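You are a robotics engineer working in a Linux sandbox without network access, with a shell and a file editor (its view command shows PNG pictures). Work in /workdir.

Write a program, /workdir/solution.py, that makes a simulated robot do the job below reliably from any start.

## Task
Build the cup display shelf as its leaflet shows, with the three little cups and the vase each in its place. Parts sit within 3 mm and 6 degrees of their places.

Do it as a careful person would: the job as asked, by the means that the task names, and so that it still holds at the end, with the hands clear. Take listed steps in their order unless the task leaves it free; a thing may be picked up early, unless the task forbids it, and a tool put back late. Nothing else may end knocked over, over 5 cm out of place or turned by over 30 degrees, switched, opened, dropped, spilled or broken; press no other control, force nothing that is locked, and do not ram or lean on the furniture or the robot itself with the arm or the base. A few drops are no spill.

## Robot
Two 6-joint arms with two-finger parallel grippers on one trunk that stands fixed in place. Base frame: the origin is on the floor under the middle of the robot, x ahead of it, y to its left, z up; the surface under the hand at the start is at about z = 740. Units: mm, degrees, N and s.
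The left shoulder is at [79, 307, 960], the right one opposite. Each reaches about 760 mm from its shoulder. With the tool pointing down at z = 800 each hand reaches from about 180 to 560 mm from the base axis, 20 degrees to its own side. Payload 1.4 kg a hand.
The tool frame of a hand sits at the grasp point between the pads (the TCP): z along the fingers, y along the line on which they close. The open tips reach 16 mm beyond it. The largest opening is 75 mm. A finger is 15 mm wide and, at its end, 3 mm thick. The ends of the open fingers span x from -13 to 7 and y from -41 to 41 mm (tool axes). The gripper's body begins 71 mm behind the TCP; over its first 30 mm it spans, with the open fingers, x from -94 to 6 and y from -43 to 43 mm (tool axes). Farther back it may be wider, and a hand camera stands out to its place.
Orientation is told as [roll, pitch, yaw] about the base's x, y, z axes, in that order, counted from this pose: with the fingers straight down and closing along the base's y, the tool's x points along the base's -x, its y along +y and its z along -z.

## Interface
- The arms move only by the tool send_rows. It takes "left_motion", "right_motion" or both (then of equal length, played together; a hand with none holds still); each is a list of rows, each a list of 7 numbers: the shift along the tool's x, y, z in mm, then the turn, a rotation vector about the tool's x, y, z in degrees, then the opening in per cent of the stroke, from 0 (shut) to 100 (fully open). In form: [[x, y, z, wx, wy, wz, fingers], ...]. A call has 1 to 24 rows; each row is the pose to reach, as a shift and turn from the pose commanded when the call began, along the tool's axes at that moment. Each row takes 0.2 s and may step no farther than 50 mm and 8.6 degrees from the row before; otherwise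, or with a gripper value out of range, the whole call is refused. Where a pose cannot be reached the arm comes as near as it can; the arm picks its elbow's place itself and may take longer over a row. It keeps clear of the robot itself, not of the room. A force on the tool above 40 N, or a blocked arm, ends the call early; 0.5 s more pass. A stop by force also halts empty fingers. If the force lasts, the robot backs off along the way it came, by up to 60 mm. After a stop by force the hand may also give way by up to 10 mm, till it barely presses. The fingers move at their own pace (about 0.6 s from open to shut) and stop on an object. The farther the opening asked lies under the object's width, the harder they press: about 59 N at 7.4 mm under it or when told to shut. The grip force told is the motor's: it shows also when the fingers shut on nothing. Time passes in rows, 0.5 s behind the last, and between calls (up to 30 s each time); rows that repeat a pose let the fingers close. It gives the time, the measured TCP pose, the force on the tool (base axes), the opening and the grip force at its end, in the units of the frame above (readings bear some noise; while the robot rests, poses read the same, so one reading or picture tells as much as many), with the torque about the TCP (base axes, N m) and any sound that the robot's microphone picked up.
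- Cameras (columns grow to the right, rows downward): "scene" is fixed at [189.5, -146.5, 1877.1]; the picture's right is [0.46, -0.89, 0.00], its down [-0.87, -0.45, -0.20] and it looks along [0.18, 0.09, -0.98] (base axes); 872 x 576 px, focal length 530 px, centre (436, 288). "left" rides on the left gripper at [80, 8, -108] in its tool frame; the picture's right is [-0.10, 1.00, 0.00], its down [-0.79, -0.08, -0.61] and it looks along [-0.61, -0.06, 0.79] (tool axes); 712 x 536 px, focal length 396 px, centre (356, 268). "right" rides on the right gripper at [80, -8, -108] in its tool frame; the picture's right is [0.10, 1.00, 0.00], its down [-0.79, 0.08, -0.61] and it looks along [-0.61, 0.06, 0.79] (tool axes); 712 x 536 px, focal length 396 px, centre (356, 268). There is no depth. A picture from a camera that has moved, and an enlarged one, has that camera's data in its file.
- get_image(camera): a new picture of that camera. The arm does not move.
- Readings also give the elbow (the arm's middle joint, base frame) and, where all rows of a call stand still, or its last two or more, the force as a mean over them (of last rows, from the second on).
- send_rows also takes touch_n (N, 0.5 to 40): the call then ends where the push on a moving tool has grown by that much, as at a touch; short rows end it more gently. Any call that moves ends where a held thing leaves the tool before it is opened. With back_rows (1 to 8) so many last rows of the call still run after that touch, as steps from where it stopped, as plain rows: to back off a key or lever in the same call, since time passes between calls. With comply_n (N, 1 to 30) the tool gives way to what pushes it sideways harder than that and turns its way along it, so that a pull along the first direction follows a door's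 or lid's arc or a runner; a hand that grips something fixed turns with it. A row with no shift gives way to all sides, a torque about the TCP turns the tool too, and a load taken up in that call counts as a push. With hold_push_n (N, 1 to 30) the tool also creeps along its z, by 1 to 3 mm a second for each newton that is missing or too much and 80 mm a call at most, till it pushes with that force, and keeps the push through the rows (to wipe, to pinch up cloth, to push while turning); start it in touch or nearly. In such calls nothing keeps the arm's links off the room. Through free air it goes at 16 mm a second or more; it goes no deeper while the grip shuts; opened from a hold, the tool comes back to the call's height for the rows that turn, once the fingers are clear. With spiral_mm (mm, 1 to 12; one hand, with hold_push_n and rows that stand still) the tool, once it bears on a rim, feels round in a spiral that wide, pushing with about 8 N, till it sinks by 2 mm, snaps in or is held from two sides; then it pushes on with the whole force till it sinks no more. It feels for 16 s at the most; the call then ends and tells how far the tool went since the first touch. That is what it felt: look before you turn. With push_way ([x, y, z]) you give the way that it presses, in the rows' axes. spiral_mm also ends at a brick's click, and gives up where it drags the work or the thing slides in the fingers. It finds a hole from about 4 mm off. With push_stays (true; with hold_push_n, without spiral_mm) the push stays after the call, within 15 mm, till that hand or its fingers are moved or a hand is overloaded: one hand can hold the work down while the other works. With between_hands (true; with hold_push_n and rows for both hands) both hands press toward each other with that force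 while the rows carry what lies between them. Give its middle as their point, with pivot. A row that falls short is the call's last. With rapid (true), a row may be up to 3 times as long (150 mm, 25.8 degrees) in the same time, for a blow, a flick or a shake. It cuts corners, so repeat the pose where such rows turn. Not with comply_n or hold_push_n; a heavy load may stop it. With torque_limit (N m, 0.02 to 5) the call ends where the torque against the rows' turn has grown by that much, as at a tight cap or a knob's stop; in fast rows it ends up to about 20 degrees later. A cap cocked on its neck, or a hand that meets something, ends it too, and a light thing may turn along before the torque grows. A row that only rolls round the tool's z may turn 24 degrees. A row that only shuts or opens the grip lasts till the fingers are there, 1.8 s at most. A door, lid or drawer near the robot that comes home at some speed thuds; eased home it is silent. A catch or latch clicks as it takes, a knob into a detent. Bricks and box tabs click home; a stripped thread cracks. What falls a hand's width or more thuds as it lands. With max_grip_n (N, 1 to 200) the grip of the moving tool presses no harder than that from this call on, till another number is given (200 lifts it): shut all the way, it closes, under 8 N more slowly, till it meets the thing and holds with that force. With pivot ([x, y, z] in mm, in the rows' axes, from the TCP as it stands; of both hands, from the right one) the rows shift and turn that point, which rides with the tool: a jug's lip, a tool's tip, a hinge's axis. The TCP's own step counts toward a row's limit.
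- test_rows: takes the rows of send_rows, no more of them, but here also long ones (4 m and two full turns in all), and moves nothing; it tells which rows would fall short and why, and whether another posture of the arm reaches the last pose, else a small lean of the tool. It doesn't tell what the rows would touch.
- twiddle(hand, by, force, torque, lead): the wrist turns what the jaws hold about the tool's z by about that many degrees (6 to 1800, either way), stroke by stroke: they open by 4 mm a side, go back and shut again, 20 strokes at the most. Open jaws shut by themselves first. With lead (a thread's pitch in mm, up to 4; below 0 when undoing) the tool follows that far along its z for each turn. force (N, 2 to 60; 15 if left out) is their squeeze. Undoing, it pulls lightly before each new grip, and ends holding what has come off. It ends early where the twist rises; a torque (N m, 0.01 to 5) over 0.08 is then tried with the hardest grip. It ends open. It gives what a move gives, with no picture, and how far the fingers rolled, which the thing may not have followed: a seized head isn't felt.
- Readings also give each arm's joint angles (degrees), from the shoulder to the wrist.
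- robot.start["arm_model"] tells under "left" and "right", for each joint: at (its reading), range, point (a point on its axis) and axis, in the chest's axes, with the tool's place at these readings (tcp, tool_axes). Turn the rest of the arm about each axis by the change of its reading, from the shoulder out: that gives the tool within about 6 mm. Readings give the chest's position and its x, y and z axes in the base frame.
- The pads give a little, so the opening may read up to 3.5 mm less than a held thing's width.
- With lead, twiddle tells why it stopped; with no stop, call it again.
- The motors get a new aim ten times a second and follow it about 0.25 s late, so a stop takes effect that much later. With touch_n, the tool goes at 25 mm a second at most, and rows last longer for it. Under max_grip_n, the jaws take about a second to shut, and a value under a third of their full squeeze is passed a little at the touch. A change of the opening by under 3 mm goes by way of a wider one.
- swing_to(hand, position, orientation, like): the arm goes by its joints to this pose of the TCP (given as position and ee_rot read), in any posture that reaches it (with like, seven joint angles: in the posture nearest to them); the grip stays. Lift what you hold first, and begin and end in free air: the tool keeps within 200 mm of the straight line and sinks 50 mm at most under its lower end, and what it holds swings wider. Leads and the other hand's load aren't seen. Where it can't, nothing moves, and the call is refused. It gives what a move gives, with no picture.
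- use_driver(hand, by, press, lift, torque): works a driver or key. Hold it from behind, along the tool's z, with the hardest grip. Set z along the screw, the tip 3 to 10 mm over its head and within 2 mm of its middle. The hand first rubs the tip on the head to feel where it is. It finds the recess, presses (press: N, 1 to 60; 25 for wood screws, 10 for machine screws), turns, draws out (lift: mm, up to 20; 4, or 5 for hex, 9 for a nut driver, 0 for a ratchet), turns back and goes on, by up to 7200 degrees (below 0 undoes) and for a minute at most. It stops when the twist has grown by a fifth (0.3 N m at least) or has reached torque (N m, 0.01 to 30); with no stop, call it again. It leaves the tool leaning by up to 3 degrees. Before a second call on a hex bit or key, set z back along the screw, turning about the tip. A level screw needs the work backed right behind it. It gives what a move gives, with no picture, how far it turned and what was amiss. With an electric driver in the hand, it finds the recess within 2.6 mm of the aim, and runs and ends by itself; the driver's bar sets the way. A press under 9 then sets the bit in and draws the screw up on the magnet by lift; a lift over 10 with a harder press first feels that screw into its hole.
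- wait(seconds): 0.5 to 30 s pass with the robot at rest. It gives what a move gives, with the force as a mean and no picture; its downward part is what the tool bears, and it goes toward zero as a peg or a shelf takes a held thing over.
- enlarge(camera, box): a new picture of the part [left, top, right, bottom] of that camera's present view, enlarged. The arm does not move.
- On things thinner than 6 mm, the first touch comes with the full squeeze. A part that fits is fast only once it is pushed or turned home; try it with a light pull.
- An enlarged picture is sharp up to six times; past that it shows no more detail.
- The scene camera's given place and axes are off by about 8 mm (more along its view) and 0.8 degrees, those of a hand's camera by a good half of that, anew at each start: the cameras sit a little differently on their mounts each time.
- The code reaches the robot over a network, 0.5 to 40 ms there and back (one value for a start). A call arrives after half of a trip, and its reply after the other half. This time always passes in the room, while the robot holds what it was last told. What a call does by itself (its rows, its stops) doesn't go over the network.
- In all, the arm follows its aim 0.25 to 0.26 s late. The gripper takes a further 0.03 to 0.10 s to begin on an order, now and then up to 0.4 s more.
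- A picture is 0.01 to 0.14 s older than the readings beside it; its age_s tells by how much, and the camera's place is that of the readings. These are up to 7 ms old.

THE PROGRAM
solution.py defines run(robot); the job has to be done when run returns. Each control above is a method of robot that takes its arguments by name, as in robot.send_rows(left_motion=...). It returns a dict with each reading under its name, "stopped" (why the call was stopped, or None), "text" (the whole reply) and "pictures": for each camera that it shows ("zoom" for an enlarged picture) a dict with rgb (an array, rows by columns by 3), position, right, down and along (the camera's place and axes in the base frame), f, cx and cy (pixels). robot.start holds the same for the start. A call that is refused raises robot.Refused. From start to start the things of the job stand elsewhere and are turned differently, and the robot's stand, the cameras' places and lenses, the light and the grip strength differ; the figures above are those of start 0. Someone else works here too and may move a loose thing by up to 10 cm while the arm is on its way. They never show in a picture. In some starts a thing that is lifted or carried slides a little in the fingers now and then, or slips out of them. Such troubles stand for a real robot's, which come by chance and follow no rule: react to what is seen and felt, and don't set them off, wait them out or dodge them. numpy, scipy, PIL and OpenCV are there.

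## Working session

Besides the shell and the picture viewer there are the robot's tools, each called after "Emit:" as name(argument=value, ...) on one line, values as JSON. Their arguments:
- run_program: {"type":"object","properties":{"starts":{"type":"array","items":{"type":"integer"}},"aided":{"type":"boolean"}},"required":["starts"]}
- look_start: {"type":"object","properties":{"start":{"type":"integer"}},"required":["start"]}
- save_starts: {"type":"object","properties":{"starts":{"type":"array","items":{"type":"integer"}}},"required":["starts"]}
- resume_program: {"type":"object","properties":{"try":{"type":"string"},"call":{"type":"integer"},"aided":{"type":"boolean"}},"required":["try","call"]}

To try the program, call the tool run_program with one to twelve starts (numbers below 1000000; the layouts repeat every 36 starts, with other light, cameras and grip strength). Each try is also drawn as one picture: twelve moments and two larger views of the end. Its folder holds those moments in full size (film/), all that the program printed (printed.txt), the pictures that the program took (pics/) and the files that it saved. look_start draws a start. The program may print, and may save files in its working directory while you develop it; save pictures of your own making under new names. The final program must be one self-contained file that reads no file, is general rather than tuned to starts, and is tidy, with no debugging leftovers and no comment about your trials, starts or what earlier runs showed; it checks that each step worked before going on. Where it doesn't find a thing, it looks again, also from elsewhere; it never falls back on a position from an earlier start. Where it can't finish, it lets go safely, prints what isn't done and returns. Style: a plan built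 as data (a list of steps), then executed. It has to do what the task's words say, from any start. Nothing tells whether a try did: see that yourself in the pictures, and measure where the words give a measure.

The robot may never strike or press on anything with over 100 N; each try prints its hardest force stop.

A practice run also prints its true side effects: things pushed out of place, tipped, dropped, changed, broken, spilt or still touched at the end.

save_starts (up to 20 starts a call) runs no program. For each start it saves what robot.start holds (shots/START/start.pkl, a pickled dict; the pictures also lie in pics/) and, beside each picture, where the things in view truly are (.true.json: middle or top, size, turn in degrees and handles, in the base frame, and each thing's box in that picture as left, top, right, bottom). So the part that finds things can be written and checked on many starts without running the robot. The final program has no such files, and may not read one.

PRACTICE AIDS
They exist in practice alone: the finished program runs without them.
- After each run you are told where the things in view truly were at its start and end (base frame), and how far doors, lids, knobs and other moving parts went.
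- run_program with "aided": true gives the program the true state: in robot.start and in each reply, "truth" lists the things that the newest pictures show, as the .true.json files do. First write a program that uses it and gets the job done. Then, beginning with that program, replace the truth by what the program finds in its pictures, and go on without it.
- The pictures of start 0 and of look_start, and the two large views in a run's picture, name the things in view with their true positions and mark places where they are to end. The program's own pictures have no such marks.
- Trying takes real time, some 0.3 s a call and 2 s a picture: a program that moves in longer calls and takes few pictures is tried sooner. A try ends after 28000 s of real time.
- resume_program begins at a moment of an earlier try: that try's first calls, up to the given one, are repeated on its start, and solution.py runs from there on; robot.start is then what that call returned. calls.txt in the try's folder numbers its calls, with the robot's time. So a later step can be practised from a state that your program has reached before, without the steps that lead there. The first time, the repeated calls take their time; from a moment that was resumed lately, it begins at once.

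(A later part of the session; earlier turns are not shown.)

```bash
cd /workdir && cat src/d_*.py src/e_*.py
```

```text
# ---------------------------------------------------------------- what is believed

class Guess:
    """An estimated vector or pose.  The error of a pose is told in its own axes."""

    def __init__(self, belief, value, at):
        self.belief, self.value, self.at = belief, value, at

    def rows(self):
        return np.eye(self.at.stop - self.at.start, len(self.belief.cov), self.at.start)

    def estimate(self):
        return self.value, self.rows()

    def nudge(self, change):
        self.value = self.value + change if self.value.ndim == 1 else self.value @ motion(change)

    def restart(self, value, sigma, rows=None):
        """A new value, whose error follows the other errors by these rows and has this noise of its own."""
        cov = self.belief.cov
        rows = 0 * self.rows() if rows is None else rows
        mixed = rows @ cov
        own = mixed @ rows.T + np.diag(np.square(sigma))
        cov[self.at], cov[:, self.at] = mixed, mixed.T
        cov[self.at, self.at] = own
        self.value = value

    def loosen(self, sigma):
        self.belief.cov[self.at, self.at] += np.diag(np.square(sigma))


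class Belief:
    """A Kalman filter over all guesses."""

    def __init__(self):
        self.cov, self.guesses = np.zeros((0, 0)), []

    def add(self, value, sigma):
        guess = Guess(self, np.array(value, float), slice(len(self.cov), len(self.cov) + len(sigma)))
        self.cov = np.pad(self.cov, (0, len(sigma)))
        self.guesses.append(guess)
        guess.loosen(sigma)
        return guess

    def spread(self, rows):
        return rows @ self.cov @ rows.T

    def learn(self, predict, fit):
        """Takes in a fit of the pose that predict() gives, with its rows."""
        pose, rows = predict()
        mixed, spread = self.cov @ rows.T, self.spread(rows)
        gain = mixed @ np.linalg.pinv(spread, 1e-9, hermitian=True)
        for _ in range(2):
            change = gain @ between(pose, fit.pose)
            for guess in self.guesses:
                guess.nudge(change[guess.at])
            pose = predict()[0]
        self.cov = self.cov - mixed @ np.linalg.solve(np.eye(6) + fit.information @ spread, fit.information) @ mixed.T
        self.cov = (self.cov + self.cov.T) / 2


def composed(first, second):
    """The product of two estimated poses, each given with the rows that tell its error."""
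    (A, a), (B, b) = first, second
    return A @ B, adjoint(inv(B)) @ a + b


def relative(first, second):
    """The second estimated pose as seen from the first."""
    (A, a), (B, b) = first, second
    return inv(A) @ B, b - adjoint(inv(B) @ A) @ a


class Hand:
    """An arm with its gripper and camera, and the errors between its readings and its true pose."""

    def __init__(self, name, belief):
        self.name, self.side = name, SIDES[name]
        self.base = belief.add(np.eye(4), [9, 7, 5, 0.8, 0.9, 0])
        self.offsets = belief.add(np.zeros(6), [2] * 6)
        self.sag = belief.add([0, 0.2, 0, 0.8, 0.2, 0], [0, 0.5, 0.6, 0.6, 0.4, 0])
        self.drift = belief.add(np.zeros(6), DRIFT)
        self.flange = belief.add(shift(2, 0, -1.5), [1.5, 1, 1.5, 0.4, 0.4, 0.7])
        self.mount = belief.add(MOUNTS[name], [5, 4, 6, 0.4, 0.4, 0.4])
        self.grip = belief.add(shift(*PAD), np.zeros(6))
        self.shoulder = shift(60, 300 * self.side, 960)
        self.q = self.width = self.part = self.grasp = self.hold = None

    def read(self, reply):
        T = shift(*reply[self.name + '_position'])
        T[:3, :3] = Rotation.from_euler('xyz', reply[self.name + '_ee_rot'], degrees=True).as_matrix()
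        q = joint_angles(self.side, T @ DOWN)
        if self.q is not None:
            way = np.abs(q - self.q).max()
            kept = np.exp(-way / 25)
            fresh = np.hypot(DRIFT * np.sqrt(1 - kept ** 2), PLAY * min(way / 0.3, 1))
            self.drift.restart(kept * self.drift.value, fresh, kept * self.drift.rows())
        self.q, self.width = q, reply[self.name + '_grip_width']

    @staticmethod
    def levers(q):
        """How gravity pulls on each joint."""
        a = q * DEG
        none, fore = 0 * a[..., 0], a[..., 1] + a[..., 2]
        return np.stack([none, np.sin(a[..., 1]), np.cos(fore), -np.sin(fore + a[..., 3]), -np.sin(a[..., 4]), none], -1)

    def true_angles(self, q):
        return q + self.offsets.value + self.drift.value + self.sag.value * self.levers(q)

    def stand(self):
        return self.shoulder @ self.base.value @ inv(self.shoulder)

    def pose(self, q=None):
        """The true pose of the tool at these readings."""
        return self.stand() @ tool_pose(self.side, self.true_angles(self.q if q is None else q)) @ self.flange.value

    def readings(self, T):
        """The joint readings at which the tool truly has these poses."""
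        a = joint_angles(self.side, inv(self.stand()) @ T @ inv(self.flange.value))
        q = 2 * a - self.true_angles(a)
        return q + a - self.true_angles(q)

    def balls(self, q=None):
        out = arm_balls(self.side, self.true_angles(self.q if q is None else q))
        out[..., :3] = moved(self.stand(), out[..., :3])
        return out

    def tool(self):
        a = self.true_angles(self.q)
        rows = self.offsets.rows() + self.drift.rows() + self.levers(self.q)[:, None] * self.sag.rows()
        arm = inv(self.shoulder) @ tool_pose(self.side, a), jacobian(self.side, a) @ rows
        return composed(composed((self.shoulder @ self.base.value, self.base.rows()), arm), self.flange.estimate())

    def camera(self):
        return composed(self.tool(), self.mount.estimate())

    def carried(self):
        """The pose of the held part in the tool's frame."""
        return self.grip.value @ self.hold


class Part:
    def __init__(self, name, shape, belief):
        self.name, self.shape = name, shape
        self.guess = belief.add(shape.rests(False)[0], np.zeros(6))
        self.support = self.hand = None
        self.found = self.built = self.fallen = False
        self.last_fit = None
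        self.tint = np.zeros(3)

    def estimate(self):
        if self.hand is None:
            return self.guess.estimate()
        held = composed(self.hand.tool(), self.hand.grip.estimate())
        return composed(held, (self.hand.hold, 0 * held[1]))

    @property
    def pose(self):
        return self.guess.value if self.hand is None else self.hand.pose() @ self.hand.carried()

    def shown(self):
        """Whether the last picture showed it where it is believed to be."""
        return self.found and self.last_fit is not None and self.last_fit.good

    @property
    def middle(self):
        return moved(self.pose, self.shape.centre[None])[0]


DRIFT = np.array([0.14, 0.1, 0.1, 0.1, 0.12, 0.12])
PLAY = np.array([0.08, 0.04, 0.04, 0.05, 0.05, 0.05])
GRIPPED = [1.2, 0.5, 1.2, 0.8, 2, 0.8]
SEATED = [0.35, 0.35, 0.15, 0.15, 0.3, 0.9]
WORK_AREA = ((190, 760), (-600, 540))
CELL = 10
CELLS = grid(np.arange(170, 800, CELL), np.arange(-660, 600, CELL), [TABLE + 1])
CELL_COLUMNS = len(np.unique(CELLS[:, 1]))
GLAZES = {'green': (-0.09, 0.07), 'blue': (-0.1, -0.15), 'white': (0.025, 0.015)}


class View:
    """A picture together with the camera that took it."""

    def __init__(self, world, data, hand):
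        self.world, self.hand, self.picture = world, hand, Picture(data)
        self.camera = hand.camera if hand else world.scene.estimate
        table = moved(inv(self.camera()[0]), CELLS[::7])
        table = table[self.picture.holds(table)]
        self.picture.balance(self.picture.pixels(table[~self.fixed([]).hide(np.zeros(3), table)]))

    def riding(self, without):
        """The solids that ride with the camera, in its frame."""
        if not self.hand:
            return []
        solids = [(s, T, 1.0) for s, T in gripper_solids(self.hand.width)]
        if self.hand.part and self.hand.part not in without:
            solids += [(s, self.hand.carried(), 1.0) for s in self.hand.part.shape.solids]
        return [(s, inv(self.hand.mount.value) @ T, grow) for s, T, grow in solids]

    def standing(self, without):
        """The other solids and balls that may hide something, in the room's frame."""
        solids, spheres = [(PLATFORM, np.eye(4), 5)], []
        for part in self.world.parts:
            if part.found and part not in without and (part.hand is None or part.hand is not self.hand):
                solids += [(s, T, -0.35) for T in [part.pose] for s in part.shape.solids]
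        for hand in self.world.hands:
            spheres.append(hand.balls()[:8 if hand is self.hand else None] + (0, 0, 0, 4))
            if hand is not self.hand:
                solids += [(s, tool @ T, 4) for tool in [hand.pose()] for s, T in gripper_solids(hand.width)]
        return solids, np.concatenate(spheres)

    def fixed(self, without):
        return Screens(self.riding(without))

    def sight(self, parts):
        """A sight of these parts, as one group in the frame of the first."""
        stand = parts[0].pose
        group = [(part.shape, inv(stand) @ part.pose) for part in parts]
        return Sight(self.picture, group, stand, Screens(*self.standing(parts)), self.fixed(parts))

    def cover(self, without):
        """Which pixels show the robot or a part that is already known."""
        mask = np.zeros(self.picture.rgb.shape[:2], np.uint8)
        to_camera = inv(self.camera()[0])
        solids, spheres = self.standing(without)
        for solid, T, _ in self.riding(without) + [(s, to_camera @ T, grow) for s, T, grow in solids]:
            corners = moved(T, solid.corners)
            if corners[:, 2].max() > 10:
                corners[:, 2] = corners[:, 2].clip(10)
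                cv2.fillConvexPoly(mask, cv2.convexHull(self.picture.pixels(corners).astype(np.int32)), 1)
        for centre, radius in zip(moved(to_camera, spheres[:, :3]), spheres[:, 3]):
            if centre[2] > radius:
                u, v = self.picture.pixels(centre)
                cv2.circle(mask, (int(u), int(v)), int(radius * self.picture.f / centre[2]), 1, -1)
        return cv2.dilate(mask, np.ones((5, 5), np.uint8)) > 0

    def candidates(self, sight, rest, cover, around):
        """A few poses on the table where the colours and the upper edges of a group fit the picture."""
        picture, to_camera = self.picture, inv(self.camera()[0])
        shape = sight.group[0][0]
        skins = [(s.colour, moved(rest @ T, s.core)) for s, T in sight.group]
        skins = [(colour, p[RANDOM.choice(len(p), max(20 // len(skins), 4))]) for colour, p in skins]
        lines = moved(rest, shape.edges if shape.profile is None else shape.outline(rest[2, :3] * 1e4))
        long = length(lines[:, 1] - lines[:, 0])
        lines = lines[RANDOM.choice(len(lines), 300, p=long / long.sum())]
        ways = unit(lines[:, 1] - lines[:, 0])
        rim = lines[:, 0] + RANDOM.random((300, 1)) * (lines[:, 1] - lines[:, 0])
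        upper = (shape.distance(moved(inv(rest), rim + (0, 0, 2.5))) > 0.4) & (np.abs(ways[:, 2]) < 0.9)
        rim, ways = rim[upper][:36], ways[upper][:36]

        def poses(x):
            return shift(x[:, 0], x[:, 1], 0) @ turn(Z, x[:, 2])

        def merit(x, blur):
            T = to_camera @ poses(x)
            total = 0
            for colour, points in skins:
                local = moved(T, points)
                pixels = picture.pixels(local)
                hidden = cover[picture.cells(pixels)] | ~picture.holds(local)
                total += np.where(hidden, 0.3, picture.coloured(pixels, colour)).mean(1) / len(skins)
            local = moved(T, rim)
            pixels = picture.pixels(local)
            normals = (picture.pixels(moved(T, rim + ways)) - pixels)[..., ::-1] * (-1, 1)
            gaps = picture.gap_to_edge(pixels, normals) * local[..., 2] / picture.f
            hidden = cover[picture.cells(pixels)] | ~picture.holds(local)
            return 0.6 * total + np.where(hidden, 0.25, 1 / (1 + (gaps / blur) ** 2)).mean(1)

        area = WORK_AREA if around is None else [(c - 140, c + 140) for c in around[:2]]
        spots = grid(*[np.arange(a, b, 5) for a, b in area], [moved(rest, shape.centre[None])[0, 2]])
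        local = moved(to_camera, spots)
        pixels = picture.pixels(local)
        spots = spots[picture.holds(local) & ~cover[picture.cells(pixels)] & picture.coloured(pixels, shape.colour)]
        if len(spots) < 4:
            return []
        count = int(np.clip(len(spots) * 12, 1500, 7000))
        spots = RANDOM.normal(spots[RANDOM.choice(len(spots), count), :2], 0.15 * shape.radius)
        x = np.c_[spots, RANDOM.uniform(0, 360, count)]
        for blur in (11, 8, 6, 4.5, 3.2, 2.2)[2 * (shape.radius < 100):]:
            x = x[np.argsort(-merit(x, blur))]
            x = x[np.sort(np.unique(np.floor(x / (14, 14, 45)), axis=0, return_index=True)[1])[:int(blur * 12)]]
            step = 0.7 * blur * np.array([1, 1, 70 / shape.radius])
            x = np.r_[x, np.repeat(x, 14, 0) + RANDOM.normal(size=(14 * len(x), 3)) * step]
        merits, out = merit(x, 2.0), []
        while len(out) < 3 and merits.max() > 0.8:
            best = x[merits.argmax()]
            out.append(poses(best[None])[0] @ rest)
            merits[length(x[:, :2] - best[:2]) < 0.5 * shape.radius] = 0
        return out


class World:
    """All parts, both arms and the fixed camera, kept up to date from pictures."""

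    def __init__(self, start):
        self.belief = Belief()
        self.hands = [Hand(name, self.belief) for name in SIDES]
        self.read(start)
        data = start['pictures']['scene']
        camera = shift(*data['position'])
        camera[:3, :3] = Rotation.from_matrix(np.array([data['right'], data['down'], data['along']]).T).as_matrix()
        self.scene = self.belief.add(camera, [6, 6, 9, 0.6, 0.6, 0.6])
        self.parts = [Part(name, shape, self.belief) for name, shape in KIT]
        self.plinth, self.holder = self.parts[:2]
        for (x, y), shape in HOLDER_SLOTS.items():
            if shape:
                upright = next(p for p in self.parts if p.shape is shape and not p.support)
                self.rest_on(upright, self.holder, self.holder.pose @ shift(x, y, HOLDER.top), [0.6, 0.6, 0.1, 0.3, 0.5, 2])
        self.bare, self.seen = np.zeros(len(CELLS)), np.zeros(len(CELLS))
        self.walls, self.kit_area = [box((570, 900), (-900, 900), (TABLE, TABLE + 330))], None

    @property
    def floor(self):
        """The height that the arms stay above: that of the tallest part, while its place is not known."""
        return TABLE if self.kit_area and self.holder.found else TABLE + 150

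    def read(self, reply):
        for hand in self.hands:
            hand.read(reply)

    def standing(self, without=None):
        """The parts whose places are known and that are not in a hand."""
        return [p for p in self.parts if p.found and p.hand is None and p is not without]

    def family(self, part):
        """A part and everything that stands on it."""
        return [part] + [p for child in self.parts if child.support is part for p in self.family(child)]

    def rest_on(self, part, support, pose, sigma):
        part.support = support
        part.guess.restart(pose, sigma, adjoint(inv(pose) @ support.pose) @ support.guess.rows() if support else None)

    def take(self, hand, part, grasp):
        """The fingers have shut on a part: they square it between them, but leave it free to lie off along the pads."""
        pads = part.pose @ grasp.pose @ shift(*PAD)
        off = between(pads, hand.pose() @ shift(*PAD)) * (1, 0, 1, 0, 1, 0)
        hand.grip.restart(shift(*PAD), GRIPPED)
        hand.part, hand.grasp, hand.hold = part, grasp, inv(grasp.pose @ shift(*PAD) @ motion(off))
        if part.support:
            self.shake(part.support, 0.8, 0.4)
        part.hand, part.support, part.built = hand, None, False

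    def leave(self, part, support, pose, sigma):
        hand = part.hand
        hand.part = part.hand = None
        self.rest_on(part, support, pose, sigma)

    def lose(self, part):
        if part.hand:
            self.leave(part, None, part.pose, np.zeros(6))
        for lost in self.family(part):
            lost.found = False
        part.support, part.built, part.fallen = None, False, part.shape.falls != []

    def shake(self, part, slide, swivel):
        """The part may have slid on the table by about so much, with all that stands on it."""
        rows = sum(p.guess.rows().T @ adjoint(inv(p.pose) @ shift(*part.middle)) for p in self.family(part))
        self.belief.cov += (rows * np.square([slide, slide, 0, 0, 0, swivel])) @ rows.T

    def study(self, view):
        """Fits every part that the picture should show, the best visible first."""
        camera = view.camera()[0]
        shown = []
        for part in self.parts:
            part.last_fit = None
            if part.found and view.picture.holds(moved(inv(camera) @ part.pose, part.shape.skin)).any():
                shown.append((len(view.sight([part]).samples(inv(camera) @ part.pose)[0]), part))
        doubtful = [part for count, part in sorted(shown, key=lambda s: -s[0]) if count >= 18 and not self.follow(view, part)]
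        for part in doubtful:
            if not self.follow(view, part):
                self.doubt(view, part)

    def follow(self, view, part, usual=None):
        """Fits a part where it is believed to be; tells whether it is there."""
        def predict():
            return relative(view.camera(), part.estimate())

        pose, rows = predict()
        sight = view.sight([part])
        fit = part.last_fit = sight.fit(pose, self.belief.spread(rows))
        if fit is None:
            return False
        fit.good = fit.match >= (usual or part.shape.usual) and fit.surprise < 5.5 and sight.colour_share(fit.pose) > 0.55
        if fit.good:
            self.belief.learn(predict, fit)
            if part.shape is CUP:
                wall = np.r_[ring(22.8, 24, 24), ring(21.8, 32, 24)]
                pixels = view.picture.pixels(moved(fit.pose, wall[sight.shown(fit.pose, wall)]))
                hues = view.picture.hues[view.picture.cells(pixels)][:, :2]
                part.tint += np.r_[hues.sum(0), len(hues)] * (view.picture.f / fit.pose[2, 3]) ** 2
        return fit.good

    def doubt(self, view, part):
        """A part does not show well where it should.  It may have been moved, or only be hard to see."""
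        fit = part.last_fit
        if fit is None:
            return
        if part.support is None and part.hand is None and self.detect(view, part, part.middle, fit.match + 0.12):
            return
        if self.follow(view, part, part.shape.usual - 0.15):
            return
        alone = Sight(view.picture, [(part.shape, np.eye(4))])
        if part.support is None and part.hand is None and fit.count > max(45, 0.7 * len(alone.samples(fit.pose)[0])):
            if fit.match < 0.45 and view.sight([part]).colour_share(fit.pose) < (2 if part.shape is CUP else 0.7):
                for lost in self.family(part):
                    lost.found = False

    def detect(self, view, part, around=None, least=0.0):
        """Looks for a part on the table, anywhere or around a place; tells whether it was found."""
        family, shape = self.family(part), part.shape
        sight, cover = view.sight(family), view.cover(family)
        camera, rows = view.camera()
        others = [(p.shape, inv(p.pose)) for p in self.standing() if p not in family]
        others += [(wall, np.eye(4)) for wall in self.walls if self.kit_area]
        poses = [pose for rest in shape.rests(part.fallen) for pose in view.candidates(sight, rest, cover, around)]
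        results = []
        for pose in poses + [pose @ HALF_TURN for pose in poses if len(shape.twins) == 1]:
            if any(thing.distance(moved(T @ pose, shape.skin)).min() < -6 for thing, T in others):
                continue
            level = adjoint(inv(pose) @ shift(*pose[:3, 3]))
            spread = level.T @ self.belief.spread(adjoint(inv(pose) @ camera) @ rows) @ level
            spread[[0, 1, 5]] = spread[:, [0, 1, 5]] = 0
            spread = level @ (spread + np.diag(np.square([3, 3, 0, 0, 0, shape.swivel(pose)]))) @ level.T
            sight.stand = pose
            fit = sight.fit(inv(camera) @ pose, spread + np.diag(np.square([0, 0, *shape.wobble, 0])))
            if fit and fit.match - 0.35 * max(0.85 - sight.colour_share(fit.pose), 0) > max(shape.usual + 0.04, least):
                whole = Sight(view.picture, sight.group).samples(fit.pose, anywhere=True)[0]
                if (fit.count > np.clip(0.72 * len(whole), 24, 240) and self.stands_free(view, sight, cover)
                        and (shape is not PLINTH or self.right_way_round(sight, fit.pose))):
                    results.append((fit.match, pose, fit))
        if not results:
            return False
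        _, pose, fit = max(results, key=lambda r: r[0])
        change = pose @ inv(part.pose)
        for p in family:
            p.guess.value, p.found = change @ p.guess.value, True
        if len(family) == 1:
            part.guess.restart(pose, [0, 0, *shape.wobble, 0] if pose[2, 2] > 0.9 else [0.5, 0.5, 0.5, 1, 1, 1])
        part.tint = np.zeros(3)
        self.shake(part, 40, 5 * shape.swivel(pose))
        self.belief.learn(lambda: relative(view.camera(), part.estimate()), fit)
        for p in family:
            self.follow(view, p, p.shape.usual - 0.05)
        return True

    @staticmethod
    def right_way_round(sight, pose):
        """Whether the plinth's middle slot, which lies off centre, is on the side where it should be."""
        if len(sight.group) > 1:
            return True
        points, picture = grid((PLINTH.slots[1], -PLINTH.slots[1]), (-5, 0, 5), [PLINTH.top]), sight.picture
        light = picture.hues[picture.cells(picture.pixels(moved(pose, points)))][:, 2]
        return sight.shown(pose, points).all() and light[:3].mean() < light[3:].mean() - 0.2

    @staticmethod
    def stands_free(view, sight, cover):
        """Whether a small thing is surrounded by table, and so is not a print or a piece of something else."""
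        shape = sight.group[0][0]
        middle = moved(sight.stand, shape.centre[None])[0]
        local = moved(inv(view.camera()[0]), ring(shape.radius + 16, TABLE, 40) + (*middle[:2], 0))
        pixels = view.picture.pixels(local[view.picture.holds(local)])
        pixels = pixels[~cover[view.picture.cells(pixels)]]
        return shape.radius > 60 or len(pixels) < 5 or view.picture.coloured(pixels, 'table').mean() > 0.4

    def detect_missing(self, view):
        failed = []
        for part in self.parts:
            if not part.found and part.support is None and (part.shape, part.fallen) not in failed:
                if not self.detect(view, part):
                    failed.append((part.shape, part.fallen))

    def find_camera(self, view):
        """Learns where a hand's camera sits from the outline of the fingers."""
        mount = view.hand.mount

        def predict():
            return relative(mount.estimate(), (np.eye(4), 0 * mount.rows()))

        pose, rows = predict()
        fit = Sight(view.picture, [(Fingers(view.hand.width), np.eye(4))]).fit(pose, self.belief.spread(rows))
        if fit and fit.match > 0.75:
            self.belief.learn(predict, fit)
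        return bool(fit and fit.match > 0.75)

    def map_table(self, view):
        """Counts for each cell of the table how often it was in view, and how often it looked bare."""
        picture, local = view.picture, moved(inv(view.camera()[0]), CELLS)
        pixels = picture.pixels(local)
        cover = cv2.dilate(view.cover([]).astype(np.uint8), np.ones((13, 13), np.uint8))
        seen = picture.holds(local) & (cover[picture.cells(pixels)] == 0)
        gap = np.min([picture.gap_to_edge(pixels, np.array(n)) for n in ((1, 0), (1, 1), (0, 1), (-1, 1))], 0)
        self.seen += seen
        self.bare += seen & picture.coloured(pixels, 'table') & (gap * local[:, 2] / picture.f > 0.6 * CELL)

    def find_walls(self):
        """Whatever stands behind the work area is taken as a wall that begins where the bare table ends."""
        xs, ys = np.unique(CELLS[:, 0]), np.unique(CELLS[:, 1])
        taken = ((self.bare < 0.5 * self.seen) & (CELLS[:, 0] > 520)).reshape(len(xs), len(ys))
        front = np.where(taken.any(0), xs[taken.argmax(0)], xs[-1])
        nearest = max(p.middle[0] for p in self.parts if p.found) + 25
        spread = np.concatenate([moved(p.pose, p.shape.corners) for p in self.parts if p.found])
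        self.kit_area = box(*np.array([spread.min(0), spread.max(0)]).T[:2], (0, 2 * TABLE))
        self.walls = []
        for i in range(0, len(ys), 9):
            x = max(np.median(front[max(i - 2, 0):i + 11]), nearest)
            lean = [(x + far + 0.15 * z, y, TABLE + z) for far in (0, 300) for y in (ys[i], ys[i] + 90) for z in (0, 310)]
            self.walls.append(Solid(lean))

    def cup(self, glaze):
        """The cup whose colour is most like this glaze, given that each glaze occurs once."""
        cups = [p for p in self.parts if p.shape is CUP]
        tints = np.array([p.tint[:2] / max(p.tint[2], 1e-6) for p in cups])
        order = max(itertools.permutations(GLAZES), key=lambda names: (tints * [GLAZES[n] for n in names]).sum())
        return cups[order.index(glaze)]


KIT = [('plinth', PLINTH), ('holder', HOLDER), ('four-slot board', FOUR_SLOT), ('three-slot board', THREE_SLOT),
       ('top board', TOP_BOARD), ('vase', VASE)] + [('tall upright', TALL)] * 2 + [('short upright', SHORT)] * 4 \
    + [('crest', CREST)] * 2 + [('cup', CUP)] * 3
```

```bash
cd /workdir && cat src/f_*.py; cat tail.py
```

```text
# ---------------------------------------------------------------- planning grasps and paths

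FAR = 60.0
HOVER = 35.0
LIFT = 42.0
TRANSIT_MARGIN = 28.0
EASY = 12.0
JOINT_WEIGHTS = np.array([7.0, 6, 6, 4, 4, 2])


class Obstacles:
    """Everything that a hand has to keep clear of."""

    def __init__(self, world, hand, parts):
        self.hand, self.floor = hand, world.floor
        self.things = [(p.shape.hull, p.shape.solids, p.pose, 0) for p in parts]
        self.things += [(s, [s], np.eye(4), 6) for s in world.walls + [PLATFORM, POLE]]
        self.corners = np.concatenate([np.zeros((0, 3))] + [moved(p.pose, p.shape.corners) for p in parts])
        other = next(h for h in world.hands if h is not hand)
        self.balls = np.r_[other.balls(), [(*(other.pose() @ (-40, 0, -40, 1))[:3], 80)]]

    def gaps(self, points, radii=0.0):
        """How far each point or ball is from the nearest obstacle."""
        gaps = np.minimum(points[..., 2] - self.floor, FAR + radii)
        low, high = [f(points.reshape(-1, 3), 0) for f in (np.min, np.max)]
        for hull, solids, T, margin in self.things:
            corners = moved(T, hull.corners)
            if np.maximum(corners.min(0) - high, low - corners.max(0)).max() < gaps.max():
                local = moved(inv(T), points)
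                near = hull.box_distance(local) - margin < gaps
                if near.any():
                    gaps[near] = np.minimum(gaps[near], np.min([s.distance(local[near]) for s in solids], 0) - margin)
        return gaps - radii

    def arm_gaps(self, q):
        arm = self.hand.balls(q)[..., 3:, :]
        mutual = length(arm[..., None, :3] - self.balls[:, :3]) - arm[..., None, 3] - self.balls[:, 3]
        return np.minimum(self.gaps(arm[..., :3], arm[..., 3]), mutual.min(-1) - 20).min(-1)

    def gripper_gap(self, tools, width):
        """The least distance of the gripper from any obstacle over these tool poses."""
        gap = self.gaps(moved(tools, gripper_points(width))).min()
        corners = moved(inv(tools), self.corners[length(self.corners - tools[0, :3, 3]) < 170])
        return min([gap] + [s.distance(corners - T[:3, 3]).min(initial=FAR) for s, T in gripper_solids(width)])

    def clearances(self, q):
        """The room round the arm, its gripper and its load at each of these readings."""
        points = thinned(gripper_points(self.hand.width), 14)
        if self.hand.part:
            points = np.r_[points, moved(self.hand.carried(), thinned(self.hand.part.shape.skin, 12))]
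        return np.minimum(self.gaps(moved(self.hand.pose(q), points)).min(-1), self.arm_gaps(q))

    def route(self, goal):
        """Postures that lead from the present one to the goal along straight lines of the joints."""
        hand = self.hand
        ends = np.array([hand.q, goal])
        tight = self.clearances(ends)
        places = hand.pose(ends)[:, :3, 3]

        def free(a, b, margin):
            q = np.linspace(a, b, int(length((b - a) * JOINT_WEIGHTS) / 22) + 2)
            away = length(hand.pose(q)[:, None, :3, 3] - places)
            return (self.clearances(q) > (tight - 3 + 0.35 * away).min(1).clip(max=margin)).all()

        if free(*ends, TRANSIT_MARGIN):
            return [goal]
        tools = hand.pose(ends)
        raised = [shift(0, 0, up) @ T @ turn(Y, tilt) for T in tools for up in (40, 90, 150) for tilt in (0, -12, 12)]
        vias = hand.readings(np.array(raised))
        for margin, count in ((TRANSIT_MARGIN, 50), (TRANSIT_MARGIN * 0.7, 150), (TRANSIT_MARGIN * 0.4, 200)):
            share = RANDOM.uniform(-0.1, 1.1, (count, 1))
            extra = ends[0] + share * (ends[1] - ends[0]) + (0, -14, -10, 5, 0, 0) + RANDOM.normal(size=(count, 6)) * 12
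            nodes = np.r_[vias, extra]
            nodes = nodes[room_to_limits(nodes) > 3]
            nodes = np.r_[ends, nodes[self.clearances(nodes) > min(margin, tight.min())]]
            costs, checked = length((nodes[:, None] - nodes) * JOINT_WEIGHTS) + 80, set()
            while len(checked) < 300:
                before = shortest_path(costs, indices=1, return_predecessors=True)[1]
                if before[0] < 0:
                    break
                path = [0]
                while path[-1] != 1:
                    path.append(before[path[-1]])
                for leg in set(zip(path, path[1:])) - checked:
                    checked.add(leg)
                    if not free(*nodes[list(leg)], margin):
                        costs[leg] = costs[leg[::-1]] = np.inf
                        break
                else:
                    return list(nodes[path[1:]])
        return None


class Grasp:
    """The tool's pose in a part's frame and the part's width there.

    opening: that of the fingers on their way in and out; depth: how far back they are clear of the part.
    """

    def __init__(self, pose, width, opening, depth):
        self.pose, self.width, self.opening, self.depth = pose, width, opening, depth


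class Grasps:
    """All ways to grip a shape, each with a cost for how poor a hold it gives."""
    known = {}

    def __init__(self, grasps, costs):
        self.all, self.costs = grasps, np.array(costs)
        self.poses, self.depths = np.array([g.pose for g in grasps]), np.array([g.depth for g in grasps])
        outlines = {w: thinned(gripper_points(w), 26) for w in {g.opening for g in grasps}}
        self.outlines = np.array([np.resize(outlines[g.opening], (90, 3)) for g in grasps])

    @classmethod
    def of(cls, shape):
        if shape not in cls.known:
            found, backs = {}, np.arange(0, 100, 5.0)
            tips = moved(shift(0, 0, -backs), thinned(gripper_points(0), 8))
            for point, axis, width in shape.grips:
                in_slot = isinstance(shape, Board) and axis == X
                opening = min(width + (8.5 if in_slot else 20), 75)
                points = moved(shift(0, 0, -backs[:6:2]), gripper_points(opening))
                angles = np.arange(130, 235, 5) if in_slot else np.arange(0, 360, 10)
                jaws = shift(*point) @ turn(Z, 90 * (axis == X)) @ turn(Y, angles)
                for T in np.r_[jaws, jaws @ HALF_TURN] @ shift(*-PAD):
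                    key, own = tuple(np.rint(T[:3] * 9.7).ravel()), moved(inv(T), shape.corners)
                    if key in found or min(s.distance(own - at[:3, 3]).min() for s, at in gripper_solids(opening)) < 1.8:
                        continue
                    gap = shape.distance(moved(T, points)).min()
                    if gap > 1.8:
                        depth = backs[(shape.hull.distance(moved(T, tips)).min(1) > 5).argmax()]
                        cost = length(point - shape.centre) / 70 + 4 / gap + depth / 80
                        for twin in shape.twins @ T:
                            found[tuple(np.rint(twin[:3] * 9.7).ravel())] = Grasp(twin, width, opening, depth), cost
            cls.known[shape] = cls(*zip(*found.values()))
        return cls.known[shape]


class Spot:
    """A pose in which a part can rest, with what each grasp by each hand costs there.

    The costs begin as rough figures and are settled one by one, when a plan needs them.
    onward is the same spot at the time when the part is taken from it again.
    """

    def __init__(self, pose, support=None, entry=0.0, toll=0.0, twin=None):
        self.pose, self.support, self.entry, self.toll, self.twin = pose, support, entry, toll, twin
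        self.costs = self.posture = self.settled = self.obstacles = self.grasps = None
        self.onward = self

    @staticmethod
    def stages(tools, depths):
        """The tool at the grasp, lifted from it and drawn back from it."""
        return np.stack([tools, shift(0, 0, LIFT) @ tools, tools @ shift(0, 0, -depths - HOVER)], -3)

    def rate(self, obstacles, grasps):
        self.obstacles, self.grasps, tools = obstacles, grasps, self.pose @ grasps.poses
        self.posture = np.full((len(obstacles), len(tools)), np.inf)
        self.costs, self.settled = self.posture.copy(), np.zeros(self.posture.shape, bool)
        likely = np.flatnonzero((moved(tools, PALM.corners)[..., 2].min(1) > TABLE + 6) & (tools[:, 2, 2] < 0.1))
        for i, near in enumerate(obstacles):
            room = room_to_limits(near.hand.readings(self.stages(tools[likely], grasps.depths[likely]))).min(1)
            fit, room = likely[room > 3], room[room > 3]
            if len(fit):
                tilt = np.arccos(-tools[fit, 2, 2].clip(-1, 1)) / DEG
                self.posture[i, fit] = (tilt / 45) ** 2 + 3 * np.exp(-room / 6) + grasps.costs[fit] / 2
                gap = near.gaps(moved(tools[fit], grasps.outlines[fit])).min(1)
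                camera = near.gaps(moved(tools[fit], ARM_BALLS[6][-2:, :3]), ARM_BALLS[6][-2:, 3]).min(1)
                rough = 1 + 5 / gap.clip(0.1) + 15 / camera.clip(0.1)
                self.costs[i, fit] = np.where((gap > 2) & (camera > 7), self.posture[i, fit] + rough, np.inf)
        return self

    def settle(self, i, j):
        obstacles, grasp = self.obstacles[i], self.grasps.all[j]
        tool = self.pose @ grasp.pose
        self.costs[i, j], self.settled[i, j] = np.inf, True
        gap = obstacles.gripper_gap(tool @ shift(0, 0, -np.linspace(0, 1, 5) ** 1.3 * (grasp.depth + HOVER)), grasp.opening)
        if gap > 2:
            lifted = obstacles.gripper_gap(shift(0, 0, np.array([14, 28, LIFT])) @ tool, grasp.width)
            arm = obstacles.arm_gaps(obstacles.hand.readings(self.stages(tool, grasp.depth))).min()
            if lifted > 3 and arm > 7:
                self.costs[i, j] = self.posture[i, j] + 5 / gap + 8 / lifted + 15 / arm


def cheapest_chain(*layers):
    """The cheapest way through one spot of each layer: its cost and (hand, grasp, from, to) for each leg."""
    useful = np.any([np.isfinite(spot.onward.costs) for layer in layers[:-1] for spot in layer], 0)
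    ways = np.argwhere(useful)
    while len(ways):
        spent, leaving, arriving = np.zeros(1), [], []
        for here, there in zip(layers, layers[1:]):
            leaving.append(np.array([spot.onward.costs[useful] for spot in here]) + spent[:, None])
            arriving.append(np.array([spot.costs[useful] + spot.toll for spot in there]) + leaving[-1].min(0))
            spent = arriving[-1].min(1)
        if not np.isfinite(spent.min()):
            break
        chain, to = [], spent.argmin()
        for k in reversed(range(len(leaving))):
            way = arriving[k][to].argmin()
            start = leaving[k][:, way].argmin()
            chain.insert(0, (*ways[way], layers[k][start].onward, layers[k + 1][to]))
            to = start
        rough = [(spot, i, j) for i, j, *spots in chain for spot in spots if not spot.settled[i, j]]
        if not rough:
            return spent.min(), [(a.obstacles[i].hand, a.grasps.all[j], a, b) for i, j, a, b in chain]
        for spot, i, j in rough:
            spot.settle(i, j)
    return None


def stations(world, part, others):
    """Spots where a part may be put down, to be gripped anew."""
    shape, holder, spots = part.shape, world.holder, []
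    obstacles = Obstacles(world, world.hands[0], others)
    obstacles.floor = 0
    if shape.tenon and holder.found:
        for x, y in HOLDER_SLOTS:
            pose = holder.pose @ shift(x, y, HOLDER.top)
            if obstacles.gaps(moved(pose, np.array([[0, 0, 20.0]])))[0] > 12:
                spots.append(Spot(pose, holder, TENON, toll=3))
    places = grid(np.arange(230, 600, 12), np.arange(-520, 520, 15), [0])
    bare = (world.bare > 0.6 * world.seen) | (world.seen == 0) & (world.kit_area.distance(CELLS) < 0)
    for rest in shape.rests(True)[isinstance(shape, Upright):]:
        for yaw in range(0, 360 if rest[2, 2] < 0.9 else 180 if shape.profile is None else 1, 30):
            poses = shift(*places.T) @ turn(Z, yaw) @ rest
            points = moved(poses, np.r_[thinned(shape.skin, 20), shape.hull.corners[::max(len(shape.hull.corners) // 8, 1)]])
            under = np.rint((points[..., :2] - CELLS[0, :2]) / CELL).astype(int)
            fine = bare[(under[..., 0] * CELL_COLUMNS + under[..., 1]).clip(0, len(CELLS) - 1)].mean(1) > 0.85
            if fine.any():
                poses, room = poses[fine], obstacles.gaps(points[fine]).min(1)
                merits = room - length(poses[:, :2, 3] - grid((300, 420), (-350, -120, 120, 350))[:, None]) / 3 - 1e3 * (room < 9)
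                spots += [Spot(poses[i], toll=3 + 25 / room[i]) for i in set(merits.argmax(1)) if room[i] >= 9]
    return spots


def plan_transfer(world, part, goal, others, later=None):
    """How to bring a part to the goal spot among the others: its cost and its legs, by way of stations if need be.

    With later, the part goes to a station now, and on to the goal only when those things stand round it.
    """
    if part.hand:
        hands, grasps = [part.hand], Grasps([copy.copy(part.hand.grasp)], [0])
        grasps.all[0].pose = grasps.poses[0] = inv(part.hand.carried())
    else:
        hands, grasps = world.hands, Grasps.of(part.shape)

    def rated(spots, things):
        obstacles = [Obstacles(world, hand, things) for hand in hands]
        return [spot.rate(obstacles, grasps) for spot in spots]

    start = rated([Spot(part.pose, part.support)], others)
    if part.hand:
        start[0].costs[:], start[0].settled[:] = 0, True
    goals = rated([Spot(goal.pose @ T, goal.support, goal.entry, twin=T) for T in part.shape.twins], later or others)
    best = None if later else cheapest_chain(start, goals)
    if best is None or (best[0] > EASY and not part.hand):
        stops = last = rated(stations(world, part, others), others)
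        if not stops or part.hand:
            return cheapest_chain(start, stops) if stops else best
        if later:
            last = [copy.copy(spot) for spot in stops]
            for spot, onward in zip(last, rated([Spot(spot.pose) for spot in stops], later)):
                spot.onward = onward
        best = min(best, cheapest_chain(start, last, goals), key=cost_of) or cheapest_chain(start, stops, last, goals)
    return best


def cost_of(plan):
    return plan[0] if plan else np.inf


def viewpoint(world, hand, target, distance, used=()):
    """The cost and the readings of a good posture for looking at a point, away from the camera places used."""
    bearing, slope, far, roll, up, aside = RANDOM.normal((0, 60, 0, 180, -10, 0), (60, 14, 0.2, 40, 9, 9), (6000, 6)).T
    cameras = shift(*target) @ turn(Z, bearing - 90) @ turn(X, -90 - slope) @ shift(0, 0, -distance * np.exp(far))
    cameras = cameras @ turn(Z, roll) @ turn(X, up) @ turn(Y, aside)
    q = hand.readings(cameras @ inv(hand.mount.value))
    costs = ((slope - 60) / 15) ** 2 + (5 * far) ** 2 + ((up + 9) / 9) ** 2 + (aside / 12) ** 2 + (bearing / 90) ** 2
    costs += np.nan_to_num((q[:, [0, 4, 5]] / (45, 35, 80)) ** 2).sum(1)
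    for place in used:
        costs += 6 * np.exp(-length(cameras[:, :3, 3] - place) / (0.3 * distance))
    obstacles = Obstacles(world, hand, world.standing())
    order = np.argsort(costs)
    for batch in np.array_split(order[room_to_limits(q[order]) > 5], 25):
        for i in batch[obstacles.clearances(q[batch]) > 35] if len(batch) else ():
            return costs[i], q[i]
    return np.inf, None


# ======== development only
import pickle, time, os, sys, json, io, traceback
_LOG = open('log.txt', 'w', buffering=1); _T0 = time.time(); _S = dict(calls=0, looks=0, time=0.0)
np.set_printoptions(precision=2, suppress=True, linewidth=200)
_SHAPES = dict(PLINTH=PLINTH, HOLDER=HOLDER, SHORT=SHORT, TALL=TALL, CREST=CREST, FOUR_SLOT=FOUR_SLOT, THREE_SLOT=THREE_SLOT, TOP_BOARD=TOP_BOARD, CUP=CUP, VASE=VASE)
_CLASSES = {k: v for k, v in globals().items() if isinstance(v, type) and v.__module__ == __name__}
def log(*a): print('[%4.0f c%d t%.0f]' % (time.time() - _T0, _S['calls'], _S['time']), *a, file=_LOG)
class _P(pickle.Pickler):
    def persistent_id(self, o):
        if isinstance(o, Shape): return next(k for k, v in _SHAPES.items() if v is o)
        if isinstance(o, type) and _CLASSES.get(o.__name__) is o: return o.__name__
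        if isinstance(o, _Robot): return 'ROBOT'
def _dump(o, f):
    with open(f, 'wb') as h: _P(h).dump(o)
def _load(f, robot):
    u = pickle.Unpickler(open(f, 'rb')); u.persistent_load = lambda k: robot if k == 'ROBOT' else globals()[k]; return u.load()
class _Robot:
    def __init__(s, r): s.r = r; s.start = r.start; s.Refused = r.Refused
    def __getattr__(s, n):
        def f(**k):
            _S['calls'] += 1
            try: rep = getattr(s.r, n)(**k)
            except s.Refused as e: log('REFUSED', n, e); raise
            _S['time'] = rep.get('time', _S['time']); _S['last'] = rep
            if n == 'get_image': _S['pic'] = rep['pictures'][k['camera']]
            elif rep.get('stopped') or n != 'send_rows' or len(rep['text'].split('\n')) != _S.setdefault('lines', len(rep['text'].split('\n'))) or 'ound' in rep['text']: log('REPLY', n, rep.get('stopped'), '|'.join(l for l in rep['text'].split('\n') if not l.startswith(('left_', 'right_', 'chest'))))
            return rep
        return f
def _overlay(view):
    img = view.picture.rgb.copy(); C = view.camera()[0]
    for p in view.world.parts:
        if not p.found or p.last_fit is None: continue
        s = view.sight([p]); T = inv(C) @ p.pose; pts, w, _ = s.samples(T)
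        if not len(pts): continue
        uv, n, _ = s.project(T, pts, w); o, st = view.picture.nearest_edge(uv, n, 2.)
        col = (0, 255, 0) if p.last_fit.good else (255, 0, 0)
        for u, a, b in zip(uv, o, st): cv2.circle(img, (int(u[0] * 16), int(u[1] * 16)), 10, col if abs(a) < 1.2 and b > .3 else (255, 0, 255), -1, cv2.LINE_AA, 4)
    return img
def _wrap(cls, name, before=None, after=None):
    f = getattr(cls, name)
    def g(self, *a, **k):
        x = before(self, *a, **k) if before else None
        r = f(self, *a, **k)
        if after: after(self, x, r, *a, **k)
        return r
    setattr(cls, name, g)
def _short(p): return p.name.replace(' upright', '').replace('-slot board', '').replace(' board', '') + str(_S['b'].world.parts.index(p))
def _look0(b, hand=None):
    _S['looks'] += 1; _dump((b.world, hand), 'looks/%03d.pkl' % _S['looks'])
    return {p: (p.found, p.pose) for p in b.world.parts}
def _look1(b, was, view, hand=None):
    n = _S['looks']; d = dict(_S['pic']); cv2.imwrite('looks/%03d.png' % n, d.pop('rgb')[..., ::-1]); pickle.dump(d, open('looks/%03d.cam' % n, 'wb'))
    cv2.imwrite('looks/%03d.jpg' % n, _overlay(view)[..., ::-1]); out = []
    for p in b.world.parts:
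        f = p.last_fit; d = length(was[p][1][:3, 3] - p.pose[:3, 3])
        if was[p][0] != p.found: out.append(('+' if p.found else 'LOST:') + _short(p) + str(p.pose[:3, 3].round().astype(int)))
        elif f is not None and (p.hand or not f.good or d > 3 or p is _S.get('part')): out.append('%s%s(%.2f n%d s%.1f d%.1f)' % ('' if f.good else '!', _short(p), f.match, f.count, f.surprise, d))
    log('look', n, hand.name if hand else 'scene', '%d good' % sum(p.shown() for p in b.world.parts), *out)
_wrap(Builder, 'look', _look0, _look1)
def _moved(tag):
    def after(arm, q0, r, goal, *a, **k):
        h = arm.hand; T = goal if goal.ndim == 2 else h.pose(goal); q = h.readings(T); e = between(T, h.pose())
        log('  ', tag, h.name[0], *a, *k, 'way %.0f' % length(h.pose(q0)[:3, 3] - T[:3, 3]), 'err', (h.pose() - T)[:3, 3].round(1), '%.1fdeg' % length(e[3:]), 'dq', h.q - q, 'F', _S['last'].get(h.name + '_wrist_force'), 'w%.1f' % h.width)
        print(json.dumps([tag, h.name, list(a), list(k), *[x.round(3).tolist() for x in (q0, q, h.q, arm.aim)], h.part.name if h.part else None]), file=_MOV)
    return after
_MOV = open('moves.txt', 'w', buffering=1)
for _n in ('travel', 'slide', 'shiver'): _wrap(Arm, _n, lambda arm, *a, **k: arm.hand.q.copy(), _moved(_n))
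_wrap(Arm, 'jaws', None, lambda arm, x, r, o, **k: log('   jaws', o, 'w%.1f' % arm.hand.width, 'N', _S['last'][arm.hand.name + '_gripper_force']))
def _tr0(b, part, leg, goal=None):
    h, g, a, s = leg; _S['part'] = part; tl = lambda T: np.degrees(np.arccos(-T[2, 2]))
    log('TRANSFER', _short(part), h.name, 'w%.0f depth %.0f tilt %.0f>%.0f' % (g.width, g.depth, tl(a.pose @ g.pose), tl(s.pose @ g.pose)), a.pose[:3, 3].round(), '->', s.pose[:3, 3].round(), 'GOAL' if goal else 'station', 'q', h.readings(a.pose @ g.pose).round(), h.readings(s.pose @ g.pose).round())
_wrap(Builder, 'transfer', _tr0)
_wrap(Builder, 'recover', lambda b, step, e: log('SETBACK', step.name, e))
def _snap(b, tag):
    _dump((b, tag, {k: _S[k] for k in ('calls', 'time')}), 'snap_%d.pkl' % _S['calls']); log('=====', tag, 'snapshot at call', _S['calls'])
_wrap(Builder, 'do', lambda b, step: _snap(b, step.name))
_wrap(Builder, 'think_ahead', lambda b: _snap(b, 'think'))
def _init1(b, x, r, robot): _S['b'] = b
_wrap(Builder, '__init__', None, _init1)
_run = run
def run(robot):
    os.makedirs('looks', exist_ok=True); robot = _Robot(robot); cfg = json.load(open('/workdir/dev.json'))
    try:
        if cfg.get('resume'):
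            b, tag, st = _load(cfg['resume'], robot); _S.update(st); _S['b'] = b
            if tag == 'think': b.think_ahead()
            for step in PLAN:
                if step.name not in b.placed and not b.do(step) or step.name == cfg.get('until'): break
            b.finish()
        elif cfg.get('survey'):
            b = Builder(robot); b.survey(); _snap(b, 'think')
            print('missing', [p.name for p in b.world.parts if not p.found])
        elif cfg.get('until'):
            del PLAN[[s.name for s in PLAN].index(cfg['until']) + 1:]; _run(robot)
        else: _run(robot)
    except Exception:
        log(traceback.format_exc()); print('CRASH')
    finally:
        b = _S['b']; _snap(b, 'end')
        for p in b.world.parts: log('end', _short(p), p.found, p.built, p.middle.round(1), (inv(b.world.plinth.pose) @ p.pose)[:3, 3].round(1) if p.built else '')
```

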